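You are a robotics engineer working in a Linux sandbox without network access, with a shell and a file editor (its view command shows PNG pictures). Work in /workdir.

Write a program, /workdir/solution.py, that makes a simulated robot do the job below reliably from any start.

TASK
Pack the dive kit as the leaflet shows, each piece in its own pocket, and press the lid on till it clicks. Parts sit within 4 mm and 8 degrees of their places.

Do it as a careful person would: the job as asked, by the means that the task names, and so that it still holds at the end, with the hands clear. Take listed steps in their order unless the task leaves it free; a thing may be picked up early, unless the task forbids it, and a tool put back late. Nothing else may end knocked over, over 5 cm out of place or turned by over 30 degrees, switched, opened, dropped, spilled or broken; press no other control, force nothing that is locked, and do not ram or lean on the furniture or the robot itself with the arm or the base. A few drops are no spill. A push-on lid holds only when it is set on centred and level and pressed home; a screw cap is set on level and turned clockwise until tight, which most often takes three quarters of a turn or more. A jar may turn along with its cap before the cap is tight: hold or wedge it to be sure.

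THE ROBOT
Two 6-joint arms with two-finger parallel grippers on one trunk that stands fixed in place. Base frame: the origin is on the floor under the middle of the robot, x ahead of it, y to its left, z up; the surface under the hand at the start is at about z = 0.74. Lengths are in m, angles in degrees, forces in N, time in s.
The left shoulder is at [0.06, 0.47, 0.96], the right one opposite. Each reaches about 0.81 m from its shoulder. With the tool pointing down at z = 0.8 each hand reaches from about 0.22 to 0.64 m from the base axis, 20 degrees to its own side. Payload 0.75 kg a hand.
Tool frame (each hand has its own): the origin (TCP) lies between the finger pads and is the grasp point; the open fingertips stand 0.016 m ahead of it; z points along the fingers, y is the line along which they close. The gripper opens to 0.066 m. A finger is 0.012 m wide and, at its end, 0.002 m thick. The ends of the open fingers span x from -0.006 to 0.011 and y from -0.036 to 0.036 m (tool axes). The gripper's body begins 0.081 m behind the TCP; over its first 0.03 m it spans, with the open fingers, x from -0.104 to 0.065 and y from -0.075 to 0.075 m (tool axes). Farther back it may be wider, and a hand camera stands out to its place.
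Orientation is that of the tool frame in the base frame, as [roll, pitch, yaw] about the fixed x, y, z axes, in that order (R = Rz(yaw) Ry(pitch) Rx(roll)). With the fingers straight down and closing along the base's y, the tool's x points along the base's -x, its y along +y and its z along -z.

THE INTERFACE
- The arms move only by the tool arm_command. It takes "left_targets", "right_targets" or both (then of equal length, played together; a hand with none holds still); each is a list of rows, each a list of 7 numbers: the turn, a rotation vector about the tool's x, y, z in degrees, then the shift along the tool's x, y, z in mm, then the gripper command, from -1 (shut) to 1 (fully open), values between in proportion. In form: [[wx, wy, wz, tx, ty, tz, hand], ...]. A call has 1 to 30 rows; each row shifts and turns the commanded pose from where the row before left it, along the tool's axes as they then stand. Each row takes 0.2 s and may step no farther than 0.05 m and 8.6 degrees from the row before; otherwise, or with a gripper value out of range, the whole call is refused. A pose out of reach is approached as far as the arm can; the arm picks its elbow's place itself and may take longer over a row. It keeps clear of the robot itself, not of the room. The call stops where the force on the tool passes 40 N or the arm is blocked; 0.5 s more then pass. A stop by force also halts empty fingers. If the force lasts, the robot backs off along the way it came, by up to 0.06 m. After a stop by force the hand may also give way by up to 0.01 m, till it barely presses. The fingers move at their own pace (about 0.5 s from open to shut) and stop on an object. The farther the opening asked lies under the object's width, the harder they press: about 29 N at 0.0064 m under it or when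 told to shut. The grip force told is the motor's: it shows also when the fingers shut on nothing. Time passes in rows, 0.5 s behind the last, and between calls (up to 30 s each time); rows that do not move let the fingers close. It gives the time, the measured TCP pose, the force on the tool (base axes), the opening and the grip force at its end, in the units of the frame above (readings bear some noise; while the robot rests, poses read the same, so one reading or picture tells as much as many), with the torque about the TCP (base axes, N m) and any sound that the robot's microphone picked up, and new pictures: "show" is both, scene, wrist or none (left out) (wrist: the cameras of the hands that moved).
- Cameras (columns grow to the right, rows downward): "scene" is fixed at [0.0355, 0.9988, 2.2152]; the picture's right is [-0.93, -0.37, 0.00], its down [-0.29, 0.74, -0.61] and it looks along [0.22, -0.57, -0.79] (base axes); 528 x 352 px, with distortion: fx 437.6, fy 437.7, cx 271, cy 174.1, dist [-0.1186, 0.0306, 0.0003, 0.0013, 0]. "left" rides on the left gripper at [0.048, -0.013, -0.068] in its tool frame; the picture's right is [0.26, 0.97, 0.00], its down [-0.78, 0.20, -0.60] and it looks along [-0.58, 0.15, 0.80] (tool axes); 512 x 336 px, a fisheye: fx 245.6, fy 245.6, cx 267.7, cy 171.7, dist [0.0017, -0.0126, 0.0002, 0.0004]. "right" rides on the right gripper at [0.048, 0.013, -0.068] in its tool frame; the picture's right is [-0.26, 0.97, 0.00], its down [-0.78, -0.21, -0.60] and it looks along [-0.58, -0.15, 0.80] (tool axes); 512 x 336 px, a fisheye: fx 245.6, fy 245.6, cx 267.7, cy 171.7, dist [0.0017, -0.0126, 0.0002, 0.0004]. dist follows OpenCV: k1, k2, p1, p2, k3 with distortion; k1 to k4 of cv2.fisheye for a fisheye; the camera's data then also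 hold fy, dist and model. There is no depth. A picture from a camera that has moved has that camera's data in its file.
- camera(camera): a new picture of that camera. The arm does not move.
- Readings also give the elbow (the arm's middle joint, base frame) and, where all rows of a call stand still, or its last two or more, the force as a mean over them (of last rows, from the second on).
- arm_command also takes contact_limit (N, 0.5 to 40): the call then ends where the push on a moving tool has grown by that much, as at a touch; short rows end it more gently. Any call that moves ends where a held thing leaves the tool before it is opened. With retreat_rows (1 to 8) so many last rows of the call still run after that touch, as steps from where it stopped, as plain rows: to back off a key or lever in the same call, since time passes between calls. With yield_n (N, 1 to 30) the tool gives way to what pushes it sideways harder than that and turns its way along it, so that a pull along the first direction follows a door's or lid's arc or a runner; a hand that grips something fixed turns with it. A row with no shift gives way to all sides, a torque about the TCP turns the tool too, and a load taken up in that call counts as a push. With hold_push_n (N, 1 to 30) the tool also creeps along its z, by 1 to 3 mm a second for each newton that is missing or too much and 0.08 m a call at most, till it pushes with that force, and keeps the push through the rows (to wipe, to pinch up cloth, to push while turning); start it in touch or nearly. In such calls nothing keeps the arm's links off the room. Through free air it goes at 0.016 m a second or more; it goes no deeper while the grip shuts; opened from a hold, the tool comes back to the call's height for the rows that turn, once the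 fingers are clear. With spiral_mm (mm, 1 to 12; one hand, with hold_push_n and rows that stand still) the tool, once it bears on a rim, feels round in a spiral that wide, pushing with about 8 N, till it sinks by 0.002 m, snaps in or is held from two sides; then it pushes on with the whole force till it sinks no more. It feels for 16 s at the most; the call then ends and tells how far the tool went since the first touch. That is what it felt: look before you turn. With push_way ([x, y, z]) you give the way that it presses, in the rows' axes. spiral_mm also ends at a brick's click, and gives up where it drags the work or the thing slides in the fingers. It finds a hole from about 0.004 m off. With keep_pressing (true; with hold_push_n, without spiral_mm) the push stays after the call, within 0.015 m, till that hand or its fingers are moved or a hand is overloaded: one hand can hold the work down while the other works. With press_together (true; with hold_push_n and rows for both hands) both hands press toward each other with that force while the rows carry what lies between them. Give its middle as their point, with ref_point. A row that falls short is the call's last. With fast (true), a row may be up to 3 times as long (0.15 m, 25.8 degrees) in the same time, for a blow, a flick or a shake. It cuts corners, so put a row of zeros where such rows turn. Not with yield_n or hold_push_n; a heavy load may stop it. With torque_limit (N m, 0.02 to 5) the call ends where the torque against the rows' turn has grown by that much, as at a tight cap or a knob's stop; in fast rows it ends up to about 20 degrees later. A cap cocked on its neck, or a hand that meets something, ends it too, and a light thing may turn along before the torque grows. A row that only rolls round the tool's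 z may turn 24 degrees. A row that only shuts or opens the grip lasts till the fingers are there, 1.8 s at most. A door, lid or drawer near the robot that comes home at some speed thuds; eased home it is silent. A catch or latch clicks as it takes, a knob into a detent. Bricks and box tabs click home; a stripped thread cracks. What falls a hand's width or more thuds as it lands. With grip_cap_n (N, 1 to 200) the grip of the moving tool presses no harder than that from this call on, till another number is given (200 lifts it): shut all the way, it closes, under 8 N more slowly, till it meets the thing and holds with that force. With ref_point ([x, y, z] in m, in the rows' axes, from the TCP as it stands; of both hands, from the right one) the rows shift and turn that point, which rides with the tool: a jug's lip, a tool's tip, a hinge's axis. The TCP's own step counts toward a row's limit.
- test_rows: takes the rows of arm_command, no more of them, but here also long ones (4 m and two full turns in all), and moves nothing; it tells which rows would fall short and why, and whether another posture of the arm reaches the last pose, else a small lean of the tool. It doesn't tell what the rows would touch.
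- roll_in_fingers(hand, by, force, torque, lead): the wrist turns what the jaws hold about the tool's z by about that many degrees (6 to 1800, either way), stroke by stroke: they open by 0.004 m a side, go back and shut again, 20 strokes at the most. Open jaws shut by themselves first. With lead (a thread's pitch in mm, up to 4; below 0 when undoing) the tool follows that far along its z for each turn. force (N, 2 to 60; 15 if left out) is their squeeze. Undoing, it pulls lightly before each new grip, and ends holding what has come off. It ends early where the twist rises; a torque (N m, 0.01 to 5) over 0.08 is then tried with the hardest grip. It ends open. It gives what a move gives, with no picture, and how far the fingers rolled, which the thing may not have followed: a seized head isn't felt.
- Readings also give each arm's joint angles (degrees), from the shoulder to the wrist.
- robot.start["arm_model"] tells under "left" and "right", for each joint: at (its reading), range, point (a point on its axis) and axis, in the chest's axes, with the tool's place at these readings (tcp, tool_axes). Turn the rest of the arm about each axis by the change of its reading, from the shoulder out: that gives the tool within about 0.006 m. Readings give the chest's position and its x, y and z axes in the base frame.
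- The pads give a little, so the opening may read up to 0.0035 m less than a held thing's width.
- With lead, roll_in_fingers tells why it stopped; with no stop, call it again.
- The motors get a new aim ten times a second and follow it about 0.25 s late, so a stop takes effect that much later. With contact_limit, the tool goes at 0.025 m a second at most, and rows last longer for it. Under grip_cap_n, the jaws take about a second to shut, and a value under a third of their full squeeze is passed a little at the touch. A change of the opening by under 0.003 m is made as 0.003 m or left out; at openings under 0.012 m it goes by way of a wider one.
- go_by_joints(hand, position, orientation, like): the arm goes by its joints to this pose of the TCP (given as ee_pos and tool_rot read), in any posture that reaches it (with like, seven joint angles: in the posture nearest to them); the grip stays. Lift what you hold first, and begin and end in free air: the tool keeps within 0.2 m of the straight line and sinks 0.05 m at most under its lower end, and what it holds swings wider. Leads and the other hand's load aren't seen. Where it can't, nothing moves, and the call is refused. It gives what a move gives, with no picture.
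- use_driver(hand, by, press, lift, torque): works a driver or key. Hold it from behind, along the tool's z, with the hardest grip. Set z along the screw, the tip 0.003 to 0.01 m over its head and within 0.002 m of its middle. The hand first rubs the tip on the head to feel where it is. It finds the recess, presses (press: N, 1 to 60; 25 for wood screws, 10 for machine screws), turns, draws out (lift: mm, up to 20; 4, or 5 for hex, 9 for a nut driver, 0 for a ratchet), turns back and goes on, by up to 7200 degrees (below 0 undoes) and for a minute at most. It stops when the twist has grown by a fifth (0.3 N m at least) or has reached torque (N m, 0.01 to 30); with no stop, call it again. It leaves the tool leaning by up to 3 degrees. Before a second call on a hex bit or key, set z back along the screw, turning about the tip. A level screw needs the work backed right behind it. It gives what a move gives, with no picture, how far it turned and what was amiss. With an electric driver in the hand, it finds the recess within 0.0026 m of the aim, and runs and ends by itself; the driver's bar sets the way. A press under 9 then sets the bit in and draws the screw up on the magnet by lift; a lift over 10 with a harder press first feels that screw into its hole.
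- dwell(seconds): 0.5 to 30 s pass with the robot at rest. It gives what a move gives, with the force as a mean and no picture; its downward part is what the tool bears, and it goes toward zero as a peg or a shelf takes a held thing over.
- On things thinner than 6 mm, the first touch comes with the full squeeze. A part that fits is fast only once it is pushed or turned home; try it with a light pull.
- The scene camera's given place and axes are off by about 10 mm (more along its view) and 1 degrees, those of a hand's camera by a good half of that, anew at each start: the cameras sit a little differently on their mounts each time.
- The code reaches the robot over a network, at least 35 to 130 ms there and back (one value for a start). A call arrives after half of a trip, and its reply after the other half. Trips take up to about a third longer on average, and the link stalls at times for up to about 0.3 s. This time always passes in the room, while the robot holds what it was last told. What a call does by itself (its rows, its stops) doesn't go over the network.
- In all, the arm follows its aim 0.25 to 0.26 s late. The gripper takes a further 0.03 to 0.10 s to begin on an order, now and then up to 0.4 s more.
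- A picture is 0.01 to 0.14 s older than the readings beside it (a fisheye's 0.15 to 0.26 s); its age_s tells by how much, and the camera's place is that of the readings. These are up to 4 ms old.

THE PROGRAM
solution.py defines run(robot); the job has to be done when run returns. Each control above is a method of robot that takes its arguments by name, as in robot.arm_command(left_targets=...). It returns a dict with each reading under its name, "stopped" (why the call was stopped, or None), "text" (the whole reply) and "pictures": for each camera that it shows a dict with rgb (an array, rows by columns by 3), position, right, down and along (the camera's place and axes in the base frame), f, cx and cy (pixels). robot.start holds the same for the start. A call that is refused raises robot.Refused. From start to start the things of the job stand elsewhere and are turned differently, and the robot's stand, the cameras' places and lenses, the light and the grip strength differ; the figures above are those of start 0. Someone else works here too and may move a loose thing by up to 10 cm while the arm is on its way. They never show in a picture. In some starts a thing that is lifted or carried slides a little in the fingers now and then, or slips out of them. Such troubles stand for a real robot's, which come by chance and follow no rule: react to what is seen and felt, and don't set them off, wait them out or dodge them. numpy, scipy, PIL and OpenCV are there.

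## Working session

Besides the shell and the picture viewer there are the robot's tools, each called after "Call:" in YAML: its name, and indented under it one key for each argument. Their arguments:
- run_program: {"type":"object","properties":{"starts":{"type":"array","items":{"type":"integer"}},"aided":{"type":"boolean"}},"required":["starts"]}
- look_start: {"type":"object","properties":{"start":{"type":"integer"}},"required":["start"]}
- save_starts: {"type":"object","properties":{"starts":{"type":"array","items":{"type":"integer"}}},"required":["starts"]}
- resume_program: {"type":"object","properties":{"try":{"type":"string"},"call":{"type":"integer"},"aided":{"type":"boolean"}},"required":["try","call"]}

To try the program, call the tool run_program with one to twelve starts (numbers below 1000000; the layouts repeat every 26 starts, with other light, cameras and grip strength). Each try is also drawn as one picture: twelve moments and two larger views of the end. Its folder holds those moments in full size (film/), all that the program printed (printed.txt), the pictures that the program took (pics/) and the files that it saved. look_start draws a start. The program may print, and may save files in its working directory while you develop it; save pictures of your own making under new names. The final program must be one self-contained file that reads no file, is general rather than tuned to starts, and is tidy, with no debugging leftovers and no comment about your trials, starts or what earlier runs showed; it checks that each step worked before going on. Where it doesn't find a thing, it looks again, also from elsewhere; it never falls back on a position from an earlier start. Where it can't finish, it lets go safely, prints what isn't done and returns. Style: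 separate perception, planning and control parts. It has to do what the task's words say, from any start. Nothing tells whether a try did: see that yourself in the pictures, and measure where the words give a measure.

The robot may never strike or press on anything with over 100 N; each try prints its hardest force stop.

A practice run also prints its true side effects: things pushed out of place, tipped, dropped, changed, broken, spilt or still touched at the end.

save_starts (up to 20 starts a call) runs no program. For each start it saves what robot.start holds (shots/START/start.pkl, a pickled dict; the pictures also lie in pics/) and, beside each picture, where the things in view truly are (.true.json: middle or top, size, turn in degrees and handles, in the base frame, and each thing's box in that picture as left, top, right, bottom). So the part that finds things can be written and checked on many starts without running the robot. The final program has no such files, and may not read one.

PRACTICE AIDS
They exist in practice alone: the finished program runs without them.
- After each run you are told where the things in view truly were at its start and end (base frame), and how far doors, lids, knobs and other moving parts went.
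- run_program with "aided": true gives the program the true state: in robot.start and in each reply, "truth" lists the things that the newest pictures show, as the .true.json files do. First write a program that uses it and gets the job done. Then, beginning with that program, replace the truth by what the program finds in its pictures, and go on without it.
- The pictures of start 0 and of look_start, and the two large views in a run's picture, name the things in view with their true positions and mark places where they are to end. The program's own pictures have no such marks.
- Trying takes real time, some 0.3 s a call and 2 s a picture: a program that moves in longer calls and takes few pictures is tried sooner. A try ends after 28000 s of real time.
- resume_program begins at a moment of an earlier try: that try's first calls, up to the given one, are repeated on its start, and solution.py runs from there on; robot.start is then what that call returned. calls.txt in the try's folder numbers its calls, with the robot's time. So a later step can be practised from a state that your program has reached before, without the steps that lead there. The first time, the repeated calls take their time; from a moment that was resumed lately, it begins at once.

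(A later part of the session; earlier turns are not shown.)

```bash
cd /workdir; cat src/00_head.py src/10_geometry.py src/20_shapes.py src/22_gripper.py src/24_things.py
```

```text
"""Pack the dive kit as the leaflet shows and press the lid on.

Lengths are in mm and angles in degrees; a pose is a 4 x 4 matrix. The file has
five parts: geometry, models of the things, perception, planning and control,
followed by the job itself.
"""
import copy
import itertools
from dataclasses import dataclass, replace
from functools import cached_property

import cv2
import numpy as np
from scipy.optimize import least_squares
from scipy.spatial import ConvexHull
from scipy.spatial.transform import Rotation


# ======================================================================
# Geometry
# ======================================================================

X_AXIS, Y_AXIS, Z_AXIS = np.eye(3)


def norm(v):
    return np.linalg.norm(v, axis=-1)


def unit(v):
    return v / (norm(v)[..., None] + 1e-12)


def dot(a, b):
    return (a * b).sum(-1)


def ramp(x, low, high):
    """0 at low, 1 at high and constant beyond."""
    return np.clip((x - low) / (high - low), 0.0, 1.0)


def wrap(angle):
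    return (angle + 180.0) % 360.0 - 180.0


def pose(position=(0, 0, 0), turn=(0, 0, 0)):
    """Poses from positions and rotation vectors; both may be stacked."""
    position, turn = np.asarray(position, float), np.asarray(turn, float)
    stack = np.broadcast_shapes(position.shape, turn.shape)[:-1]
    rotation = Rotation.from_rotvec(turn.reshape(-1, 3), degrees=True).as_matrix()
    result = np.zeros(stack + (4, 4))
    result[..., :3, :3] = rotation.reshape(turn.shape[:-1] + (3, 3))
    result[..., :3, 3] = position
    result[..., 3, 3] = 1.0
    return result


def about(axis, angle):
    return pose(turn=np.multiply.outer(np.asarray(angle, float), axis))


def frame(x_axis, y_axis, position=(0, 0, 0)):
    result = pose(position)
    result[:3, :3] = np.column_stack([x_axis, y_axis, np.cross(x_axis, y_axis)])
    return result


def inverse(T):
    result = np.array(T)
    result[..., :3, :3] = np.swapaxes(T[..., :3, :3], -1, -2)
    result[..., :3, 3] = -np.einsum('...ji,...j->...i', T[..., :3, :3], T[..., :3, 3])
    return result


def carry(T, points):
    """Points given in the frame T (or in each of a stack of frames), seen from outside."""
    moved = np.asarray(points, float) @ np.swapaxes(T[..., :3, :3], -1, -2)
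    return moved + (T[:3, 3] if T.ndim == 2 else T[..., None, :3, 3])


def nudge(T, twist):
    """Shift by twist[:3] and turn about the pose's own origin by twist[3:], in outer axes."""
    twist = np.asarray(twist, float)
    result = pose(turn=twist[..., 3:]) @ T
    result[..., :3, 3] = T[..., :3, 3] + twist[..., :3]
    return result


def raised(T, height):
    return pose(np.multiply.outer(height, Z_AXIS)) @ T


def twist_between(start, end):
    """The twist that nudges start to end."""
    turn = end[..., :3, :3] @ np.swapaxes(start[..., :3, :3], -1, -2)
    vector = Rotation.from_matrix(turn.reshape(-1, 3, 3)).as_rotvec(degrees=True)
    return np.concatenate([end[..., :3, 3] - start[..., :3, 3],
                           vector.reshape(turn.shape[:-2] + (3,))], -1)


def gap(a, b):
    """Distance and angle between two poses."""
    twist = twist_between(a, b)
    return norm(twist[..., :3]), norm(twist[..., 3:])


def angle_between(a, b):
    return np.degrees(np.arccos(np.clip(dot(unit(a), unit(b)), -1.0, 1.0)))


def heading(v):
    return np.degrees(np.arctan2(v[..., 1], v[..., 0]))


def spread(*sigmas, axes=np.eye(4)):
    """Information matrix of a twist whose errors along and about some axes are independent."""
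    turn = np.kron(np.eye(2), axes[:3, :3])
    return turn / np.square(sigmas) @ turn.T


class Kinematics:
    """One arm: the ideal chain that the readings follow, and its calibrated true counterpart."""

    ELBOW = np.array([59.55, 0.0, 300.0])
    FOREARM, HAND = 300.0, 200.0
    LOWEST = np.array([-170.0, -60.0, 17.0, -125.0, 12.0, -170.0])
    HIGHEST = np.array([170.0, 68.5, 165.0, 125.0, 106.0, 170.0])

    def __init__(self, side):
        self.sign = 1.0 if side == 'right' else -1.0
        self.shoulder = np.array([60.0, -470.0 * self.sign, 960.0])
        self.axes = np.array([self.sign * Z_AXIS, Y_AXIS, Y_AXIS,
                              self.sign * Z_AXIS, Y_AXIS, self.sign * Z_AXIS])
        self.links = pose([self.shoulder, (0, 0, 0), self.ELBOW,
                           (0, 0, self.FOREARM), (0, 0, 0), (0, 0, 0)])
        self.offsets = np.zeros(6)
        self.stand = np.eye(4)
        self.flange = np.eye(4)

    def chain(self, joints):
        """Ideal frames of the six joints and of the tool."""
        frames, current = [], np.eye(4)
        for index, (link, axis) in enumerate(zip(self.links, self.axes)):
            current = current @ link @ about(axis, joints[..., index])
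            frames.append(current)
        return frames + [current @ pose((0, 0, self.HAND))]

    def ideal_tool(self, joints):
        return self.chain(joints)[-1]

    def ideal_joints(self, tool):
        """Elbow-up, wrist-down solution; NaN where the wrist is out of reach."""
        wrist = tool[..., :3, 3] - self.HAND * tool[..., :3, 2] - self.shoulder
        upper, crook = norm(self.ELBOW), np.arctan2(self.ELBOW[0], self.ELBOW[2])
        cosine = (dot(wrist, wrist) - upper ** 2 - self.FOREARM ** 2) / (2 * upper * self.FOREARM)
        bend = np.arccos(np.where(np.abs(cosine) <= 1.0, cosine, np.nan))
        waist = np.arctan2(wrist[..., 1], wrist[..., 0])
        lift = (np.arctan2(norm(wrist[..., :2]), wrist[..., 2])
                - np.arctan2(self.FOREARM * np.sin(bend), upper + self.FOREARM * np.cos(bend)))
        pitch = lift + bend
        out = np.stack([np.cos(waist), np.sin(waist), 0 * waist], -1)
        cos, sin = np.cos(pitch)[..., None], np.sin(pitch)[..., None]
        forearm = np.stack([cos * out - sin * Z_AXIS, np.cross(Z_AXIS, out),
                            sin * out + cos * Z_AXIS], -2)
        hand = forearm @ tool[..., :3, :3]
        return np.degrees(np.stack([
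            self.sign * waist, lift - crook, bend + crook,
            self.sign * np.arctan2(hand[..., 1, 2], hand[..., 0, 2]),
            np.arccos(np.clip(hand[..., 2, 2], -1.0, 1.0)),
            self.sign * np.arctan2(hand[..., 2, 1], -hand[..., 2, 0])], -1))

    def tool(self, joints):
        return self.stand @ self.ideal_tool(joints + self.offsets) @ self.flange

    def joints(self, tool):
        return self.ideal_joints(inverse(self.stand) @ tool @ inverse(self.flange)) - self.offsets

    def jacobian(self, joints):
        """Twist of the tool for one degree of each joint."""
        frames = self.chain(joints + self.offsets)
        axes = np.array([T[:3, :3] @ axis for T, axis in zip(frames, self.axes)])
        levers = frames[-1][:3, 3] - np.array([T[:3, 3] for T in frames[:-1]])
        return np.vstack([np.radians(np.cross(axes, levers)).T, axes.T])

    def margin(self, joints):
        """Degrees left to the nearest joint limit; negative where out of reach."""
        room = np.minimum(joints - self.LOWEST, self.HIGHEST - joints).min(-1)
        return np.nan_to_num(room, nan=-99.0)


# ======================================================================
# Models: shapes
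# ======================================================================

ANY, DARK, DIM, CLEAR, WHITE, SILVER, YELLOW, GREEN, BLUE, RED, PURPLE, ORANGE = range(12)
SAMPLE_STEP = 2.5


@dataclass
class Edges:
    """Points along a shape's edges, with the normals of the two faces that meet there."""
    point: np.ndarray
    tangent: np.ndarray
    left: np.ndarray
    right: np.ndarray
    inward: np.ndarray      # towards the tone of a painted edge; zero for the edge of a solid
    radius: np.ndarray
    tone: np.ndarray
    crisp: np.ndarray       # whether the edge also shows between two visible faces
    floor: np.ndarray       # a pocket's floor edge: its mouth as x, y, half sizes and height
    owner: np.ndarray       # index of the edge's solid in its shape; -1 for a painted edge

    @staticmethod
    def along(start, end, left, right, tone, radius=0.0, inward=(0, 0, 0), crisp=False,
              floor=(0, 0, 0, 0, 0), step=SAMPLE_STEP):
        length = norm(end - start)
        count = int(length / step + 0.5) or int(length > 0.3 * step)
        share = (np.arange(count) + 0.5) / max(count, 1)
        shared = (unit(end - start), left, right, inward, radius, tone, crisp, floor, -1)
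        return Edges(start + share[:, None] * (end - start),
                     *(np.repeat(np.array([value]), count, 0) for value in shared))

    @staticmethod
    def join(pieces):
        return Edges(*map(np.concatenate, zip(*(vars(piece).values() for piece in pieces))))

    def __getitem__(self, chosen):
        return Edges(*(values[chosen] for values in vars(self).values()))


class Solid:
    """A convex body: the hull of some corners, grown all round by a radius."""

    def __init__(self, corners, tone=ANY, radius=0.0):
        self.corners, self.tone, self.radius = np.array(corners, float), tone, radius
        self.hull = ConvexHull(self.corners)
        planes = self.hull.equations
        planes = planes[np.unique(planes.round(5) + 0.0, axis=0, return_index=True)[1]]
        self.normals, self.offsets = planes[:, :3], radius - planes[:, 3]
        self.low, self.high = self.corners.min(0) - radius, self.corners.max(0) + radius
        self.extent = norm(self.corners).max() + radius

    def edges(self, step=SAMPLE_STEP):
        normals, pieces = self.hull.equations[:, :3], []
        for face, neighbours in enumerate(self.hull.neighbors):
            for opposite, other in enumerate(neighbours):
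                fold = angle_between(normals[face], normals[other])
                if other > face and fold > 1.0:
                    start, end = self.corners[np.delete(self.hull.simplices[face], opposite)]
                    pieces.append(Edges.along(
                        start, end, normals[face], normals[other], self.tone, self.radius,
                        crisp=fold > 50 and self.radius < 1.3, step=step))
        return Edges.join(pieces)

    def blocks(self, eye, points, margin):
        """Whether the sight lines from eye to the points pass through the body grown by margin."""
        room = self.offsets + margin - self.normals @ eye
        rate = (points - eye) @ self.normals.T
        crossing = room / np.where(np.abs(rate) < 1e-9, 1e-9, rate)
        enter = np.where(rate < 0, crossing, 0.0).max(-1)
        leave = np.where(rate >= 0, crossing, 1.0).min(-1)
        return np.maximum(enter, 0.0) < np.minimum(leave, 1.0)

    def distance(self, points):
        """A lower bound of the distance from the body, negative inside."""
        return (points @ self.normals.T - self.offsets).max(-1)


def rectangle(width, depth, x=0.0, y=0.0, corner=0.0):
    """Outline, anticlockwise, optionally with round corners."""
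    arc = np.radians(np.linspace(0, 90, 5) if corner else [45.0])
    outline = []
    for quarter, (sx, sy) in enumerate([(1, 1), (-1, 1), (-1, -1), (1, -1)]):
        turn = arc + quarter * np.pi / 2
        centre = (x + sx * (width / 2 - corner), y + sy * (depth / 2 - corner))
        outline.append(centre + corner * np.column_stack([np.cos(turn), np.sin(turn)]))
    return np.vstack(outline)


def circle(diameter, x=0.0, y=0.0, sides=24):
    turn = np.arange(sides) * 2 * np.pi / sides
    return (x, y) + diameter / 2 * np.column_stack([np.cos(turn), np.sin(turn)])


def at_height(outline, z):
    return np.column_stack([outline, np.full(len(outline), float(z))])


def prism(outline, bottom, top, tone=ANY, radius=0.0):
    return Solid(np.vstack([at_height(outline, bottom + radius),
                            at_height(outline, top - radius)]), tone, radius)


def box(width, depth, bottom, top, tone=ANY, radius=0.0, x=0.0, y=0.0):
    return prism(rectangle(width - 2 * radius, depth - 2 * radius, x, y),
                 bottom, top, tone, radius)


def cylinder(diameter, bottom, top, tone=ANY, radius=0.0, x=0.0, y=0.0, sides=24):
    return prism(circle(diameter - 2 * radius, x, y, sides), bottom, top, tone, radius)


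def painted(outline, z, tone, face=np.eye(4), outside=False, floor=(0, 0, 0, 0, 0),
            step=SAMPLE_STEP):
    """Border of a patch at height z of the frame face; the tone lies inside or outside it."""
    corners, normal = carry(face, at_height(outline, z)), face[:3, 2]
    side = -1.0 if outside else 1.0
    return Edges.join([
        Edges.along(start, end, normal, normal, tone, floor=floor, step=step,
                    inward=side * unit(np.cross(normal, end - start)))
        for start, end in zip(corners, np.roll(corners, -1, 0))])


@dataclass
class Contour:
    """The edges of a shape that show from one side, in the shape's frame."""
    point: np.ndarray
    tangent: np.ndarray
    outward: np.ndarray     # across the edge and the sight line, away from the tone
    tone: np.ndarray
    certain: np.ndarray     # outlines and painted edges, as opposed to mere creases

    def __getitem__(self, chosen):
        return Contour(*(values[chosen] for values in vars(self).values()))


class Shape:
    """Convex solids with painted patches."""

    def __init__(self, solids, patches=(), step=SAMPLE_STEP):
        self.solids = solids
        pieces = [solid.edges(step) for solid in solids]
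        for index, piece in enumerate(pieces):
            piece.owner[:] = index
        self.edges = Edges.join(pieces + list(patches))
        self.low = np.min([solid.low for solid in solids], 0)
        self.high = np.max([solid.high for solid in solids], 0)
        self.size = self.high - self.low
        self.extent = max(solid.extent for solid in solids)

    @cached_property
    def balls(self):
        """Centres and radii of balls along the edges, which stand for the shape in collision checks."""
        centres = [np.vstack([solid.corners, solid.edges(12).point]) for solid in self.solids]
        radii = [np.full(len(some), solid.radius) for some, solid in zip(centres, self.solids)]
        return np.vstack(centres), np.concatenate(radii)

    @cached_property
    def patched(self):
        """Whether each of the two faces at each edge bears a painted patch."""
        edges = self.edges
        normals = np.unique(edges.left[edges.inward.any(1)], axis=0)
        return (np.stack([edges.left, edges.right]) @ normals.T > 0.99).any(-1)

    def blocks(self, eye, points, margin):
        return np.any([solid.blocks(eye, points, margin)
                       for solid in self.solids if solid.tone != CLEAR], 0)

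    def distance(self, points):
        return np.min([solid.distance(points) for solid in self.solids], 0)

    def bottom(self, placed):
        """Height of the lowest point at a pose or a stack of poses."""
        return np.min([carry(placed, solid.corners)[..., 2].min(-1) - solid.radius
                       for solid in self.solids], 0)

    def contour(self, eye, up=Z_AXIS):
        """What shows from eye. Faces of white bodies that do not look up lie in shade."""
< truncated lines 370-371 >
...       sight, faces = unit(eye - edges.point), np.stack([edges.left, edges.right])
        facing = dot(faces, sight)
        shaded = (faces @ up < 0.5) & (facing > 0) & (self.solids[0].tone == WHITE)
        murky = (shaded & self.patched).any(0)
        paint = edges.inward.any(1)
        outline = ~paint & (facing[0] * facing[1] <= 0)
        brim = ~outline & edges.crisp & (shaded[0] != shaded[1])
        front = (facing.min(0) > 0.15 + 0.2 * murky) & (paint | edges.crisp)
        middle = unit(edges.left + edges.right)
        away = np.select([paint[:, None], brim[:, None]], [-edges.inward, (faces * shaded[..., None]).sum(0)], middle)
        tone = np.where(outline & shaded.any(0), SILVER, edges.tone)
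        edges, sight, middle, away, tone, outline, paint, brim, murky = (
            values[outline | brim | front]
            for values in (edges, sight, middle, away, tone, outline, paint, brim, murky))
        across = unit(np.cross(edges.tangent, sight))
        outward = across * np.sign(dot(across, away))[:, None]
        point = edges.point + edges.radius[:, None] * np.where(outline[:, None], outward, middle)
        covered = np.zeros(len(point), bool)
        for index, solid in enumerate(self.solids):
            foreign = (edges.owner != index) & (solid.tone != CLEAR)
            covered |= foreign & solid.blocks(eye, point + outline[:, None] * 0.5 * outward, -0.15)
            alike = foreign & outline & (edges.tone == solid.tone)
            if alike.any():
                outline &= ~(alike & solid.blocks(eye, point + outward - 200 * sight, 0.0))
        sunk = edges.floor[:, 2] > 0
        if sunk.any():
            mouth, start = edges.floor[sunk], point[sunk]
            top = start + sight[sunk] * ((mouth[:, 4] - start[:, 2]) / sight[sunk, 2])[:, None]
            covered[sunk] = (np.abs(top[:, :2] - mouth[:, :2]) > mouth[:, 2:4] - 1.5).any(1)
        return Contour(point, edges.tangent, outward, tone, (outline & ~murky) | paint | brim)[~covered]


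# ======================================================================
# Models: the gripper (tool frame)
# ======================================================================

FULL_OPENING = 66.0
TIP = np.array([2.3, 0.0, 16.0])        # midway between the fingertips


def finger_section(z, outer_z=None):
    """Corners of the finger on the +y side, shut, where its inner face is at height z."""
    corners = []
    for level, start, slope in ((z, -0.15, 0.084), (z if outer_z is None else outer_z, 0.75, 0.412)):
        back = TIP[2] - level
        corners += [(x, start + slope * back, level) for x in (-2.7 - 0.32 * back, 7.35 + 0.22 * back)]
    return corners


def both_fingers(corners, opening):
    return [(np.array(corners) + (0, opening / 2, 0)) * (1, side, 1) for side in (1, -1)]


def fingertips(opening):
    """The straight ends of the fingers, whose outlines tell where the camera sits."""
    wedge = finger_section(TIP[2]) + finger_section(-32.0)
    shape = Shape([Solid(corners, DARK) for corners in both_fingers(wedge, opening)], step=1.2)
    shape.edges.crisp[:] = False
    shape.edges = shape.edges[shape.edges.point[:, 2] > -14]
    return shape


def whole_fingers(opening):
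    """All of the fingers that the hand's camera can see."""
    wedge = finger_section(TIP[2]) + finger_section(-90.0, -37.0)
    ring = [(x, y, z) for x, z in circle(21, 17, -49.5, sides=12) for y in (18, 25.5)]
    root = [(x, y, z) for x in (-25, 18.5) for y, z in ((12, -54), (27, -51), (6, -85), (26, -85))]
    return Shape([Solid(corners) for piece in (wedge, ring, root)
                  for corners in both_fingers(piece, opening)], step=20)


def gripper_balls(opening):
    """Centres and radii of balls that stand for the hand in collision checks."""
    balls = []
    for z in (16, 12, 7, 1, -6, -15, -25, -37):
        corners = np.array(finger_section(z))
        if z < 5:
            corners = np.vstack([corners, (corners[::2] + corners[1::2]) / 2])
        balls += [(*point, 0.05 * (TIP[2] - z)) for point in np.vstack(both_fingers(corners, opening))]
    roots = [(17, 22, -50), (-16, 19, -55), (0, 19, -68)]
    balls += [(*point, 17) for point in np.vstack(both_fingers(roots, opening))]
    balls += [(x, y, -85, 20) for x in (-12, 12) for y in (-64, -32, 0, 32, 64)]
    balls += [(x, y, z, 20) for x, z in ((-50, -100), (-90, -107), (-100, -122)) for y in (-14, 14)]
    balls += [(50, y, -84, 19) for y in (-13, 13)]
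    balls += [(0, 0, z, 42) for z in (-125, -165, -205)]
    balls = np.array(balls, float)
    return balls[:, :3], balls[:, 3]


# ======================================================================
# Models: the case and the kit
# ======================================================================

TABLE_TOP = 740.0
BOARD_TOP = 748.0

# The case's frame lies on the foam: x to the right as in the leaflet, y away from the robot.
FOAM_TOP = 788.0
FOAM = rectangle(269.2, 179.6)


@dataclass(frozen=True)
class Pocket:
    x: float
    y: float
    width: float
    length: float
    depth: float
    round: bool = False

    def holds(self, points):
        """Whether points, in the case's frame, lie over the pocket."""
        return (np.abs(points[..., :2] - (self.x, self.y)) < (self.width / 2 + 1, self.length / 2 + 1)).all(-1)

    def edges(self):
        if self.round:
            return [painted(circle(self.width, self.x, self.y), 0, DARK, outside=True, step=3)]
        outline = rectangle(self.width, self.length, self.x, self.y)
        mouth = (self.x, self.y, self.width / 2, self.length / 2, 0)
        rim = painted(outline, 0, DARK, outside=True, step=4)
        floor = painted(outline, -self.depth, DARK, outside=True, floor=mouth, step=6)
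        return [rim, floor] if self.width > 20 else [rim]


POCKETS = {
    'housing': [Pocket(-88, 50, 82.7, 60.8, 22)],
    'camera': [Pocket(-4, 50, 67.7, 48.7, 14)],
    'charger': [Pocket(64, 50, 51.6, 45.6, 14)],
    'light': [Pocket(88, -14, 41.5, 41.5, 16, True)],
    'buckle': [Pocket(x, -66, 41.6, 27.7, 11) for x in (30, 90)],
    'float': [Pocket(-68, -66, 111.7, 30.1, 15)],
    'red filter': [Pocket(-115, -14, 11.4, 53.5, 28)],
    'purple filter': [Pocket(-87, -14, 11.4, 53.5, 28)],
    'orange filter': [Pocket(-59, -14, 11.4, 53.5, 28)],
    'screw': [Pocket(118, y, 11, 11, 27, True) for y in (68, 30)],
    'battery': [Pocket(x, -14, 12.5, 33.5, 19) for x in (-22, 6, 34)],
}


CASE = Shape([box(286, 196, BOARD_TOP - FOAM_TOP, 0)])
CASE.edges = Edges.join([painted(FOAM, 0, DARK, step=6)] + [
    edges for pockets in POCKETS.values() for pocket in pockets for edges in pocket.edges()])

# The fixture that the case sits in and the furniture around it, in the case's frame.
TABLE = box(3000, 3000, -500, TABLE_TOP - FOAM_TOP)
BOARD = box(880, 330, TABLE_TOP - FOAM_TOP, BOARD_TOP - FOAM_TOP, x=50, y=-18)
CRADLE = box(304, 214, BOARD_TOP - FOAM_TOP, -24)
RACK = box(210, 70, BOARD_TOP - FOAM_TOP, -24, x=293, y=-10)
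SCREW_BLOCK = box(80, 34, BOARD_TOP - FOAM_TOP, -18, x=435, y=-74)
SIDE_WALL = box(400, 3000, -500, 1000, x=870)
SLOTS = ([Pocket(x, -10, 13, 55, 12) for x in (210, 240, 270)]
         + [Pocket(x, -10, 14, 35, 12) for x in (315, 345, 375)])
TABLE_SPAN = np.array([(-470.0, -215.0), (660.0, 360.0)])

# The room that the robot keeps about its own trunk, in the base frame.
TRUNK = box(300, 3000, 0, 2000)

# The leaflet's stand, from the middle of its foot, and the room left for it until it is found.
LEAFLET = Shape([Solid([(x, y, z) for x in (-210, 210) for y, z in ((-2.8, 0), (150, 265), (195, 0))])])
LEAFLET.edges = painted(rectangle(420, 300, 0, 150), 0, WHITE, pose((0, 0, 5), (60, 0, 0)), step=10)
LEAFLET_ROOM = Solid([(x, y, z) for x in (-260, 330)
                      for y, z in ((135, -48), (285, 220), (520, 220), (520, -48))])


@dataclass(frozen=True)
class Grip:
    """A block of a part whose two faces across an axis the fingers may take."""
    low: tuple
    high: tuple
    axis: int
    cost: float = 0.0

    @property
    def middle(self):
        return np.mean([self.low, self.high], 0)

    @property
    def width(self):
        return self.high[self.axis] - self.low[self.axis]


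UPRIGHT, UPSIDE_DOWN = np.eye(4), about(X_AXIS, 180)
ON_SIDE = [about(X_AXIS, 90), about(X_AXIS, -90)]
ON_END = [about(Y_AXIS, 90), about(Y_AXIS, -90)]
ROUND = 24


@dataclass(eq=False)
class Kind:
    """A kind of part. Its frame lies in its middle, with z up as it sits in its pocket."""
    name: str
    tone: int
    shape: Shape
    grips: list
    folds: int              # it looks the same after this fraction of a turn about its z
    rests: list             # ways to lie on a flat top, the usual ones first
    usual_rests: int = 1
    turn: float = 0.0       # about z, from the case's frame to the packed part's
    lead: float = 0.0       # length of a thin end that enters the pocket ahead of the snug part
    probes: tuple = (12,)   # heights over a top at which it tells best from the shadows there
    flips: tuple = ()       # turns after which only its markings tell the difference
    weight: float = 0.0     # in N, where it is enough to bend the arm

    @property
    def twins(self):
        return about(Z_AXIS, np.arange(self.folds) * 360 / self.folds)

    def nearest_up(self, placed, usual=False):
        """Of the part's axes that point up in some rest, or some usual one, the steepest at a pose."""
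        rests = self.rests[:self.usual_rests] if usual else self.rests
        ups = np.array([rest[2, :3] for rest in rests]) @ np.swapaxes(self.twins[:, :3, :3], 1, 2)
        ups = ups.reshape(-1, 3) @ placed[:3, :3].T
        return ups[ups[:, 2].argmax()]


def housing():
    latch = painted(rectangle(21.8, 21.4, 0, -5.4), 40.2, DARK, frame(-Y_AXIS, Z_AXIS))
    ring = painted(circle(23.4, 15.2), 19.7, DARK, outside=True)
    shape = Shape([box(80.4, 58.3, -20, 11, SILVER, 5.7), box(33.5, 33.5, 6, 19.7, DARK, 4.2, 15.2)],
                  [ring, latch])
    grips = [Grip((-37, -29, -17), (37, 29, 9), 1), Grip((-37, -26, -20), (-6, 26, 11), 2, 2)]
    return Kind('housing', SILVER, shape, grips, 1, [UPRIGHT, *ON_END, *ON_SIDE, UPSIDE_DOWN],
                probes=(36, 20))


def action_camera():
    rings = [painted(circle(23.4, 15, -4.1), 15.8, DARK, outside=True),
             painted(circle(18.4, 15, -4.1), 15.8, DARK)]
    shape = Shape([box(65.7, 45.7, -15.5, 9.6, DARK, 3.5), box(26.7, 26.7, 7, 15.8, DARK, 2.2, 15, -4.1)],
                  rings)
    grips = [Grip((-31, -23, -14), (31, 23, 8), 1), Grip((-31, -21, -15.5), (-3, 21, 9.5), 2, 2)]
    return Kind('camera', DARK, shape, grips, 1, [UPRIGHT, *ON_END, *ON_SIDE, UPSIDE_DOWN], probes=(20,))


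def charger():
    slots = [painted(rectangle(33.6, 11.6, 0, y), 14, DARK) for y in (9, -9)]
    grips = [Grip((-23, -22, -12), (23, 22, 12), 1), Grip((-25, -20, -12), (25, 20, 12), 0)]
    return Kind('charger', WHITE, Shape([box(50, 44, -14, 14, WHITE, 4.1)], slots), grips, 2,
                [UPRIGHT, ON_SIDE[0], ON_END[0], UPSIDE_DOWN], probes=(22,), flips=(UPSIDE_DOWN,))


def dive_light():
    shape = Shape([cylinder(39.6, -15, 14.3, GREEN, 1.5, sides=32)],
                  [painted(circle(32.4, sides=32), 15, GREEN, outside=True)])
    return Kind('light', GREEN, shape, [Grip((-4, -20, -14), (4, 20, 13.5), 1)], ROUND,
                [UPRIGHT, ON_SIDE[0], UPSIDE_DOWN], flips=(UPSIDE_DOWN,))


def buckle():
    prongs = [box(15.2, 2.9, -1.5, 12.6, BLUE, 0.8, 0, y) for y in (-6.35, 0, 6.35)]
    grips = [Grip((-7.5, -7.8, -1), (7.5, 7.8, 12.6), 1), Grip((-7.6, -7.8, -1), (7.6, 7.8, 12.6), 0, 0.5),
             Grip((-19, -13, -13), (19, 13, -0.5), 1), Grip((-20, -12, -13), (20, 12, -0.5), 0)]
    return Kind('buckle', BLUE, Shape([box(39.6, 25.6, -13, -0.4, BLUE, 1.9), *prongs]), grips, 2,
                [UPRIGHT, ON_SIDE[0], ON_END[0], UPSIDE_DOWN])


def dive_float():
    bands = Edges.join([painted(rectangle(4.5, 14, x), 14, DARK, about(X_AXIS, roll))
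                        for x in (-30, 30) for roll in range(0, 360, 90)])
    shape = Shape([box(109.5, 27.5, -14, 14, YELLOW, 6.6)], [bands[np.abs(bands.tangent[:, 0]) < 0.5]])
    return Kind('float', YELLOW, shape, [Grip((-50, -14, -11), (50, 14, 11), 1)], 2, [UPRIGHT])


def colour_filter(name, tone):
    grips = [Grip((-25, -5, -21), (25, 5, 21), 1), Grip((-26, -5, -21), (26, 5, 21), 0, 1)]
    return Kind(name, tone, Shape([box(51.5, 9.7, -22, 22, tone, 2.1)]), grips, 2,
                [UPRIGHT, ON_SIDE[0], ON_END[0]], turn=90)


def knob_screw():
    shape = Shape([cylinder(25.2, 9.8, 22.5, DARK, 2.3), cylinder(9.5, -6, 10.3, DARK, 0.3, sides=16),
                   cylinder(4.5, -22, -5.5, ANY, 0.3, sides=12)], step=2)
    return Kind('screw', DARK, shape, [Grip((-5, -12.5, 9.8), (5, 12.5, 22.5), 1)], ROUND,
                [ON_SIDE[0], UPSIDE_DOWN, about(X_AXIS, 72)], usual_rests=3, lead=16)


def battery():
    labels = [painted(rectangle(26.6, 19.4, 0, -3.9), 5.45, DARK, frame(way * X_AXIS, Z_AXIS))
              for way in (1, -1)]
    grips = [Grip((-15.5, -5.5, -16.5), (15.5, 5.5, 16.5), 1),
             Grip((-16, -5.5, -16.5), (16, 5.5, 16.5), 0, 1)]
    return Kind('battery', WHITE, Shape([box(31.8, 10.9, -17, 16.9, WHITE, 1.2)], labels), grips, 2,
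                [UPRIGHT, ON_SIDE[0], ON_END[0], UPSIDE_DOWN], usual_rests=2, turn=90, probes=(12, 30),
                flips=(*ON_END, UPSIDE_DOWN))


LID_PLATE = 7.5                 # the top of the lid's plate, in the lid's frame
LID_SEAT = pose((0, 0, 25))     # the lid as it lies on the case, before it is pressed home


def clear_lid():
    handle = [box(95.3, 15.6, 20, 31, DARK, 2.3)] + [box(11.6, 15.6, 3, 22, DARK, 2.3, x) for x in (-42, 42)]
    gasket = ([box(250, 1.8, -30.5, -25.2, DIM, 0.85, 0, y) for y in (98, -98)]
              + [box(1.8, 160, -30.5, -25.2, DIM, 0.85, x) for x in (143, -143)])
    shape = Shape([*handle, *gasket, box(286, 196, -31, LID_PLATE, CLEAR)])
    edges = shape.edges
    edges.crisp[:] = False
    sparse = np.arange(len(edges.point)) % 3 == 0
    shape.edges = edges[((edges.tone == DARK) & (edges.point[:, 2] > 8)) | ((edges.tone == DIM) & sparse)]
    return Kind('lid', DARK, shape, [Grip((-34, -7.8, 20), (34, 7.8, 31), 1)], 2, [UPRIGHT],
                probes=(58,), weight=4.5)


# The kit in the leaflet's order.
KIT = [housing(), action_camera(), charger(), dive_light(), buckle(), dive_float(),
       colour_filter('red filter', RED), colour_filter('purple filter', PURPLE),
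       colour_filter('orange filter', ORANGE), battery(), knob_screw()]
LID = clear_lid()


def seat_in(pocket, kind):
    """The pose of a packed part in the case's frame."""
    return pose((pocket.x, pocket.y, -pocket.depth - kind.shape.low[2]), (0, 0, kind.turn))


@dataclass(eq=False)
class Part:
    kind: Kind
    pose: np.ndarray
    packed: bool = False
    quality: float = 1.0    # of the last fit to a picture
```

```bash
cd /workdir; cat src/30_vision.py src/34_calibration.py
```

```text
# ======================================================================
# Perception: pictures and the fitting of shapes to their edges
# ======================================================================

HUES = {YELLOW: (48, 16), GREEN: (148, 28), BLUE: (220, 18), RED: (357, 12),
        PURPLE: (280, 28), ORANGE: (27, 12)}


def tone_match(colour, tone):
    """How well colours, relative to the grey of the work board, fit a tone: 0 to 1."""
    high, low = colour.max(-1), colour.min(-1)
    saturation = (high - low) / (high + 0.08)
    if tone == DARK:
        return ramp(high, 0.72, 0.5) * ramp(high - low, 0.3, 0.18)
    if tone == WHITE:
        return ramp(low, 0.5, 0.85) * ramp(saturation, 0.26, 0.16)
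    if tone == SILVER:
        return ramp(low, 0.35, 0.6) * ramp(saturation, 0.3, 0.2)
    if tone not in HUES:
        return np.full(high.shape, 0.5)
    red, green, blue = np.moveaxis(colour, -1, 0)
    hue = np.degrees(np.arctan2(np.sqrt(3) * (green - blue), 2 * red - green - blue))
    centre, width = HUES[tone]
    vivid = ramp(saturation, 0.42, 0.55) if tone == BLUE else ramp(saturation, 0.25, 0.45)
    return ramp(np.abs(wrap(hue - centre)), 1.4 * width, 0.8 * width) * vivid


def tones_match(colour, tones):
    """tone_match with one tone for each row of colours."""
    result = np.empty(colour.shape[:-1])
    for tone in np.unique(tones):
        result[tones == tone] = tone_match(colour[tones == tone], tone)
    return result


class Lens:
    """A hand camera's fisheye projection."""

    def __init__(self, picture):
        self.focal = np.array([picture['f'], picture['fy']])
        self.centre = np.array([picture['cx'], picture['cy']])
        self.distortion = np.array(picture['dist'])
        height, width = picture['rgb'].shape[:2]
        self.size = np.array([width, height])
        self.grid = self.rays(np.dstack(np.meshgrid(np.arange(width), np.arange(height))))
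        lit = (picture['rgb'].max(2) > 8).astype(np.uint8)
        radius = norm(self.grid[..., :2])
        rim = np.quantile(radius[lit > 0], 0.997)
        self.field = cv2.erode((radius < rim).astype(np.uint8), np.ones((7, 7)), borderValue=0) > 0

    def stretch(self, angle):
        return 1 + np.polyval(np.append(self.distortion[::-1], 0), angle * angle)

    def pixels(self, points):
        side = norm(points[..., :2]) + 1e-9
        angle = np.arctan2(side, points[..., 2])
        scale = angle * self.stretch(angle) / side
        return self.centre + self.focal * points[..., :2] * scale[..., None]

    def rays(self, pixels):
        flat = (pixels - self.centre) / self.focal
        bent = angle = norm(flat) + 1e-9
        for _ in range(6):
            angle = bent / self.stretch(angle)
        return np.concatenate([flat * (np.sin(angle) / bent)[..., None],
                               np.cos(angle)[..., None]], -1)

    def within(self, pixels, mask):
        column, row = np.moveaxis(np.clip(pixels.round().astype(int), 0, self.size - 1), -1, 0)
        return mask[row, column]

    def cover(self, shape, placed, margin):
        """The pixels that a shape, at a pose in the camera's frame, covers."""
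        covered = np.zeros(self.size[::-1], np.uint8)
        into_shape = inverse(placed)
        far = carry(into_shape, self.grid[1::3, 1::3].reshape(-1, 3) * 1000.0)
        coarse = shape.blocks(into_shape[:3, 3], far, 0.0).reshape(self.grid[1::3, 1::3].shape[:2])
        coarse = np.kron(coarse, np.ones((3, 3), np.uint8))[:self.size[1], :self.size[0]]
        covered[:coarse.shape[0], :coarse.shape[1]] = coarse
        return cv2.dilate(covered, cv2.getStructuringElement(cv2.MORPH_ELLIPSE, (2 * margin + 1,) * 2)) > 0


class View:
    """One picture with the camera's pose, the joint readings and the usable pixels."""

    def __init__(self, rgb, lens, camera, clear, joints=None):
        self.lens, self.camera, self.joints = lens, camera, joints
        self.clear = clear
        self.colour = rgb / self.neutral_grey(rgb)

    def neutral_grey(self, rgb):
        """The commonest pale, unsaturated colour, as a reference for exposure and colour cast."""
        colours = rgb[::3, ::3][self.clear[::3, ::3]].astype(np.float32)
        high = colours.max(1)
        pale = (high - colours.min(1) < 0.17 * high) & (high > 0.6 * np.quantile(high, 0.8))
        return np.median(colours[pale] if pale.sum() > 300 else colours, 0) + 1.0

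    def pixels(self, points):
        return self.lens.pixels(carry(inverse(self.camera), points))

    def usable(self, pixels):
        return self.lens.within(pixels, self.clear)

    def sample(self, pixels, image=None):
        flat = pixels.astype(np.float32).reshape(-1, 2)
        grid = np.resize(flat, (len(flat) // 1000 + 1, 1000, 2))
        values = cv2.remap(self.colour if image is None else image, grid, None, cv2.INTER_LINEAR)
        return values.reshape(1000 * len(grid), -1)[:len(flat)].reshape(pixels.shape[:-1] + (-1,))

    @cached_property
    def background(self):
        """How pale the surroundings of each pixel are."""
        pale = np.where(self.clear, self.colour.min(2), 1.0)
        return cv2.medianBlur(np.clip(128 * pale, 0, 255).astype(np.uint8), 81) / np.float32(128)


def hidden(view, points, others, margin=0.0):
    """Which points the others, pairs of a body and its pose, hide from the camera."""
    eye = view.camera[:3, 3]
    result = np.zeros(len(points), bool)
    for body, placed in others:
        near = norm(np.cross(unit(points - eye), placed[:3, 3] - eye)) < body.extent + 2
        if near.any():
            into_body = inverse(placed)
            result[near] |= body.blocks(carry(into_body, eye), carry(into_body, points[near]), margin)
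    return result


@dataclass
class Matches:
    """Contour points, each with the plane through the camera in which its edge was seen."""
    point: np.ndarray
    plane: np.ndarray
    weight: np.ndarray
    worth: np.ndarray       # what each point counts for the fit's quality
    expected: float         # the worth of all points that ought to show
    whole: float            # and of all that would with nothing in the way

    def residuals(self, view, placed):
        """Distances from the seen edges in pixels, and their change with a nudge of the pose."""
        points = carry(placed, self.point)
        sight = points - view.camera[:3, 3]
        slope = self.plane @ view.camera[:3, :3].T * (view.lens.focal[0] / norm(sight))[:, None]
        turning = np.radians(np.cross(points - placed[:3, 3], slope))
        return dot(sight, slope), np.hstack([slope, turning])


def match_edges(view, shape, placed, reach, others=()):
    """Look for each contour point's edge within reach pixels across it."""
    eye = carry(inverse(placed), view.camera[:3, 3])
    contour = shape.contour(eye, placed[2, :3])
    points = carry(placed, contour.point)
    length = norm(np.cross(contour.tangent, unit(contour.point - eye)))
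    whole = length[contour.certain].sum()
    shown = view.usable(view.pixels(points)) & ~hidden(view, points, others) & (contour.certain | (reach <= 3))
    contour, length = contour[shown], length[shown]
    if not shown.any():
        return Matches(contour.point, contour.point, length, length, 0.0, whole)
    seen_from = inverse(view.camera) @ placed
    points = carry(seen_from, contour.point)
    pixel_size = norm(points)[:, None] / view.lens.focal[0]
    outward = contour.outward @ seen_from[:3, :3].T * pixel_size
    tangent = contour.tangent @ seen_from[:3, :3].T * pixel_size
    centre = view.lens.pixels(points)
    across = view.lens.pixels(points + outward) - centre
    along = unit(view.lens.pixels(points + tangent) - centre)
    steps = np.arange(-reach - 1.5, reach + 1.51, 0.5)
    line = centre[:, None] + across[:, None] * steps[:, None]
    profile = view.sample(line[:, :, None] + along[:, None, None] * np.arange(-1, 2)[:, None]).mean(2)
    contrast = norm(profile[:, 2:] - profile[:, :-2])
    peak, before, after = contrast[:, 2:-2], contrast[:, 1:-3], contrast[:, 3:-1]
    fitting = tones_match(profile, contour.tone)
    toned = fitting[:, :-6] * (1 - 0.6 * fitting[:, 6:])
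    toned[~contour.certain | (contour.tone == ANY)] = 0.5
    dim = contour.tone == DIM
    toned[dim] = ramp((profile[dim, 5:-1] - profile[dim, 1:-5]).mean(-1), 0.0, 0.1) - 0.1
    strength = ramp(peak, 0.02, 0.2) ** 0.5 * (0.1 + toned) * ((peak >= before) & (peak > after))
    strength *= view.usable(line[:, 3:-3])
    best = (strength * np.exp(-(steps[3:-3] / reach) ** 2)).argmax(1)
    peak, before, after, strength = (values[np.arange(len(best)), best]
                                     for values in (peak, before, after, strength))
    offset = steps[3:-3][best] + 0.25 * (before - after) / np.minimum(before - 2 * peak + after, -1e-6)
    plane = unit(np.cross(tangent, points + outward * offset[:, None]))
    found = strength > 0.1
    weight = ramp(strength, 0.0, 0.5) * np.where(contour.certain, 1.0, 0.4) * length
    worth = ramp(strength, 0.1, 0.25) * contour.certain * length
    return Matches(contour.point[found], plane[found], weight[found], worth[found],
                   length[contour.certain].sum(), whole)


@dataclass
class Fit:
    pose: np.ndarray
    information: np.ndarray     # what the pictures alone tell about a nudge of the pose
    quality: float              # share of the visible contour that lies on fitting edges
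    shown: float                # share of the contour that is visible
    support: float              # number of visible contour points

    @property
    def evidence(self):
        """How much more of the views this fit explains than chance would."""
        return self.support * (self.quality - 0.3)


def strongest(fits):
    return max([Fit(np.eye(4), np.zeros((6, 6)), 0.0, 0.0, 0.0), *fits], key=lambda fit: fit.evidence)


LOOSE = spread(15, 15, 15, 15, 15, 15)
SHIFT_ONLY = spread(0.3, 0.3, 0.3, 0.01, 0.01, 0.01)
CAMERA_PLAY = 0.9


def adjust(matches, placed, reach, prior, anchor):
    """The pose that best suits pairs of matches and their view; stray edges count ever less."""
    weight = np.concatenate([match.weight for match, _ in matches])
    for scale in (0.6 * reach, 0.4 * reach, 0.25 * reach):
        residual, slope = map(np.concatenate, zip(*(
            match.residuals(view, placed) for match, view in matches)))
        trusted = slope.T * (weight / (1 + (residual / scale) ** 2))
        information = trusted @ slope
        step = -np.linalg.solve(information + prior,
                                trusted @ residual + prior @ twist_between(anchor, placed))
        placed = nudge(placed, step)
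    close = ramp(np.abs(residual + slope @ step), 1.3, 0.7)
    agreeing = close @ np.concatenate([match.worth for match, _ in matches])
    expected, whole = np.sum([(match.expected, match.whole) for match, _ in matches], 0)
    return Fit(placed, information, agreeing / (expected + 3.0), expected / (whole + 1e-9), expected)


def fit_shape(shape, guess, views, reaches=(8, 5, 3, 2, 2), prior=LOOSE, others=(), anchor=None):
    """Move a shape until its contours lie on the edges in the views; prior ties it to anchor.

    Of several views, each may give way a little, as the cameras' places are not known exactly.
    """
    placed, anchor = guess, guess if anchor is None else anchor
    eased = [copy.copy(view) for view in views]
    for reach in reaches:
        matches = [(match_edges(view, shape, placed, reach, others), view) for view in eased]
        fit = adjust(matches, placed, reach, prior, anchor)
        placed = fit.pose
        for (match, view), given in zip(matches, views) if len(views) > 1 and reach <= 5 else ():
            alone = adjust([(match, view)], placed, reach, SHIFT_ONLY, placed).pose
            shift = (view.camera - given.camera + placed - alone)[:3, 3]
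            view.camera = pose(shift * CAMERA_PLAY / max(norm(shift), CAMERA_PLAY)) @ given.camera
    return fit


def score_poses(shape, candidates, shifts, views, width, others=()):
    """Share of the contour that has a fitting edge within width mm, for each pose and shift."""
    agreeing, expected = np.zeros((2, len(candidates), len(shifts)))
    for view, (index, placed) in itertools.product(views, enumerate(candidates)):
        contour = shape.contour(carry(inverse(placed), view.camera[:3, 3]), placed[2, :3])
        contour = contour[contour.certain]
        contour = contour[::len(contour.point) // 70 + 1]
        if not len(contour.point):
            continue
        points = carry(placed, contour.point)[:, None] + shifts
        across = (contour.outward @ placed[:3, :3].T * width)[:, None]
        pixels = view.pixels(np.stack([points - across, points + across], 1))
        seen = view.usable(pixels).all(1) & ~hidden(view, points[:, len(shifts) // 2], others)[:, None]
        colour = view.sample(pixels)
        fitting = tones_match(colour, contour.tone)
        edge = ramp(norm(colour[:, 0] - colour[:, 1]), 0.05, 0.35)
        agreeing[index] += (seen * edge * fitting[:, 0] * (1 - 0.5 * fitting[:, 1])).sum(0)
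        expected[index] += seen.sum(0)
    return agreeing / (expected + 12.0)


def level_shifts(reach, step):
    steps = np.arange(-int(reach / step), int(reach / step) + 1) * step
    return at_height(np.dstack(np.meshgrid(steps, steps)).reshape(-1, 2), 0)


def best_guesses(shape, candidates, shifts, views, width, count, others=(), allowed=True):
    """The most promising of the shifted candidates that are not alike, as pairs of score and pose."""
    scores = allowed * score_poses(shape, candidates, shifts, views, width, others)
    guesses, scores = pose(shifts[scores.argmax(1)]) @ np.array(candidates), scores.max(1)
    chosen = []
    while len(chosen) < count and scores.max() >= 0:
        chosen.append((scores.max(), guesses[scores.argmax()]))
        distances, angles = gap(chosen[-1][1], guesses)
        scores[(distances < 2 * width) & (angles < 10)] = -1.0
    return chosen


# ======================================================================
# Perception: finding the case and calibrating the arms on it
# ======================================================================

def find_mount(lens, nominal, pictures):
    """The camera's pose in the tool frame, from pictures of the fingers at known openings."""
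    seen = [(View(rgb, lens, np.eye(4), lens.field), fingertips(opening)) for rgb, opening in pictures]
    anchor = tool = inverse(nominal)
    prior = spread(5, 5, 5, 0.7, 0.7, 0.7)
    for reach in (30, 20, 12, 8, 5, 3, 2):
        matches = [(match_edges(view, shape, tool, reach), view) for view, shape in seen]
        tool = adjust(matches, tool, reach, prior, anchor).pose
    return inverse(tool)


def find_case(view):
    """Search a view for a dark rectangle in an orange rim, and fit the case to it."""
    cell, centre = 5.0, view.camera[:3, 3] * (1, 1, 0) + (0, 0, FOAM_TOP)
    grid = centre + level_shifts(500, cell)
    pixels = view.pixels(grid).reshape(2 * (int(np.sqrt(len(grid))),) + (2,))
    colour, usable = view.sample(pixels), view.usable(pixels)
    orange, dark = (np.float32(tone_match(colour, tone) * usable) for tone in (ORANGE, DARK))
    near = level_shifts(200, cell).reshape(81, 81, 3)
    guesses = []
    for yaw in range(0, 180, 10):
        outside = (np.abs(near @ about(Z_AXIS, yaw)[:3, :3]) - CASE.high)[..., :2].max(-1)
        ring, inside = np.exp(-(outside / 15) ** 2), 0.2 * (outside < -15)
        score = cv2.filter2D(orange, -1, ring - 3 * inside) + cv2.filter2D(dark, -1, inside)
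        guesses.append((score.max(), pose(grid[score.argmax()], (0, 0, yaw))))
    guesses.sort(key=lambda guess: -guess[0])
    return max((acquire_case(view, guess @ about(Z_AXIS, turn))
                for _, guess in guesses[:3] for turn in (0, 180)), key=lambda fit: fit.quality)


def acquire_case(view, guess):
    """Fit the case in a view whose camera pose may be some degrees off."""
    fit = fit_shape(CASE, guess, [view])
    if fit.quality < 0.8:
        candidates = [nudge(guess, (0, 0, rise, 0, 0, turn))
                      for rise in (-16, 0, 16) for turn in (-6, -3, 0, 3, 6)]
        for _, start in best_guesses(CASE, candidates, level_shifts(40, 4), [view], 4, 4):
            fit = max(fit, fit_shape(CASE, start, [view], (10, 8, 6, 4, 3, 2, 2)),
                      key=lambda other: other.quality)
    return fit


class Sighting:
    """Where a hand's camera saw the case at given joint readings."""

    ARM_SCATTER = np.diag(np.square([0.3, 0.3, 0.3, 0.08, 0.08, 0.08]))

    def __init__(self, view, fit):
        self.joints = view.joints
        self.seen = inverse(view.camera) @ fit.pose
        covariance = np.linalg.inv(fit.information + LOOSE) + self.ARM_SCATTER
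        self.whiten = np.linalg.inv(np.linalg.cholesky(covariance))


ERROR_SIZES = np.array([3.0] * 6 + [6.0] * 3 + [0.5] * 3 + [1.5] * 3 + [0.5] * 3)


def set_errors(kinematics, errors):
    """Joint zero offsets, then the twists of the arm's stand and of the hand on its wrist."""
    shoulder = pose(kinematics.shoulder)
    kinematics.offsets = errors[:6]
    kinematics.stand = nudge(shoulder, errors[6:12]) @ inverse(shoulder)
    kinematics.flange = nudge(np.eye(4), errors[12:])


def calibrate(arms, case):
    """Fit each arm's errors so that all its sightings put the case at one level pose.

    Returns that pose and how far the sightings stay from it, in standard deviations.
    """
    def place(values):
        x, y, yaw = values[:3]
        return nudge(case, (x, y, 0, 0, 0, yaw))

    def misfits(values):
        result = []
        for arm, errors in zip(arms, values[3:].reshape(len(arms), -1)):
            set_errors(arm.kinematics, errors)
            joints, seen, whiten = (np.array([getattr(sighting, name) for sighting in arm.sightings])
                                    for name in ('joints', 'seen', 'whiten'))
            twists = twist_between(place(values), arm.kinematics.tool(joints) @ arm.mount @ seen)
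            result.append(np.einsum('nij,nj->ni', whiten, twists))
        return np.concatenate(result)

    sizes = np.concatenate([(100.0, 100.0, 20.0), np.tile(ERROR_SIZES, len(arms))])
    values = least_squares(lambda values: np.append(misfits(values), values / sizes),
                           np.zeros(len(sizes)), x_scale=sizes, loss='soft_l1', f_scale=2.0).x
    return place(values), norm(misfits(values)) / np.sqrt(6)
```

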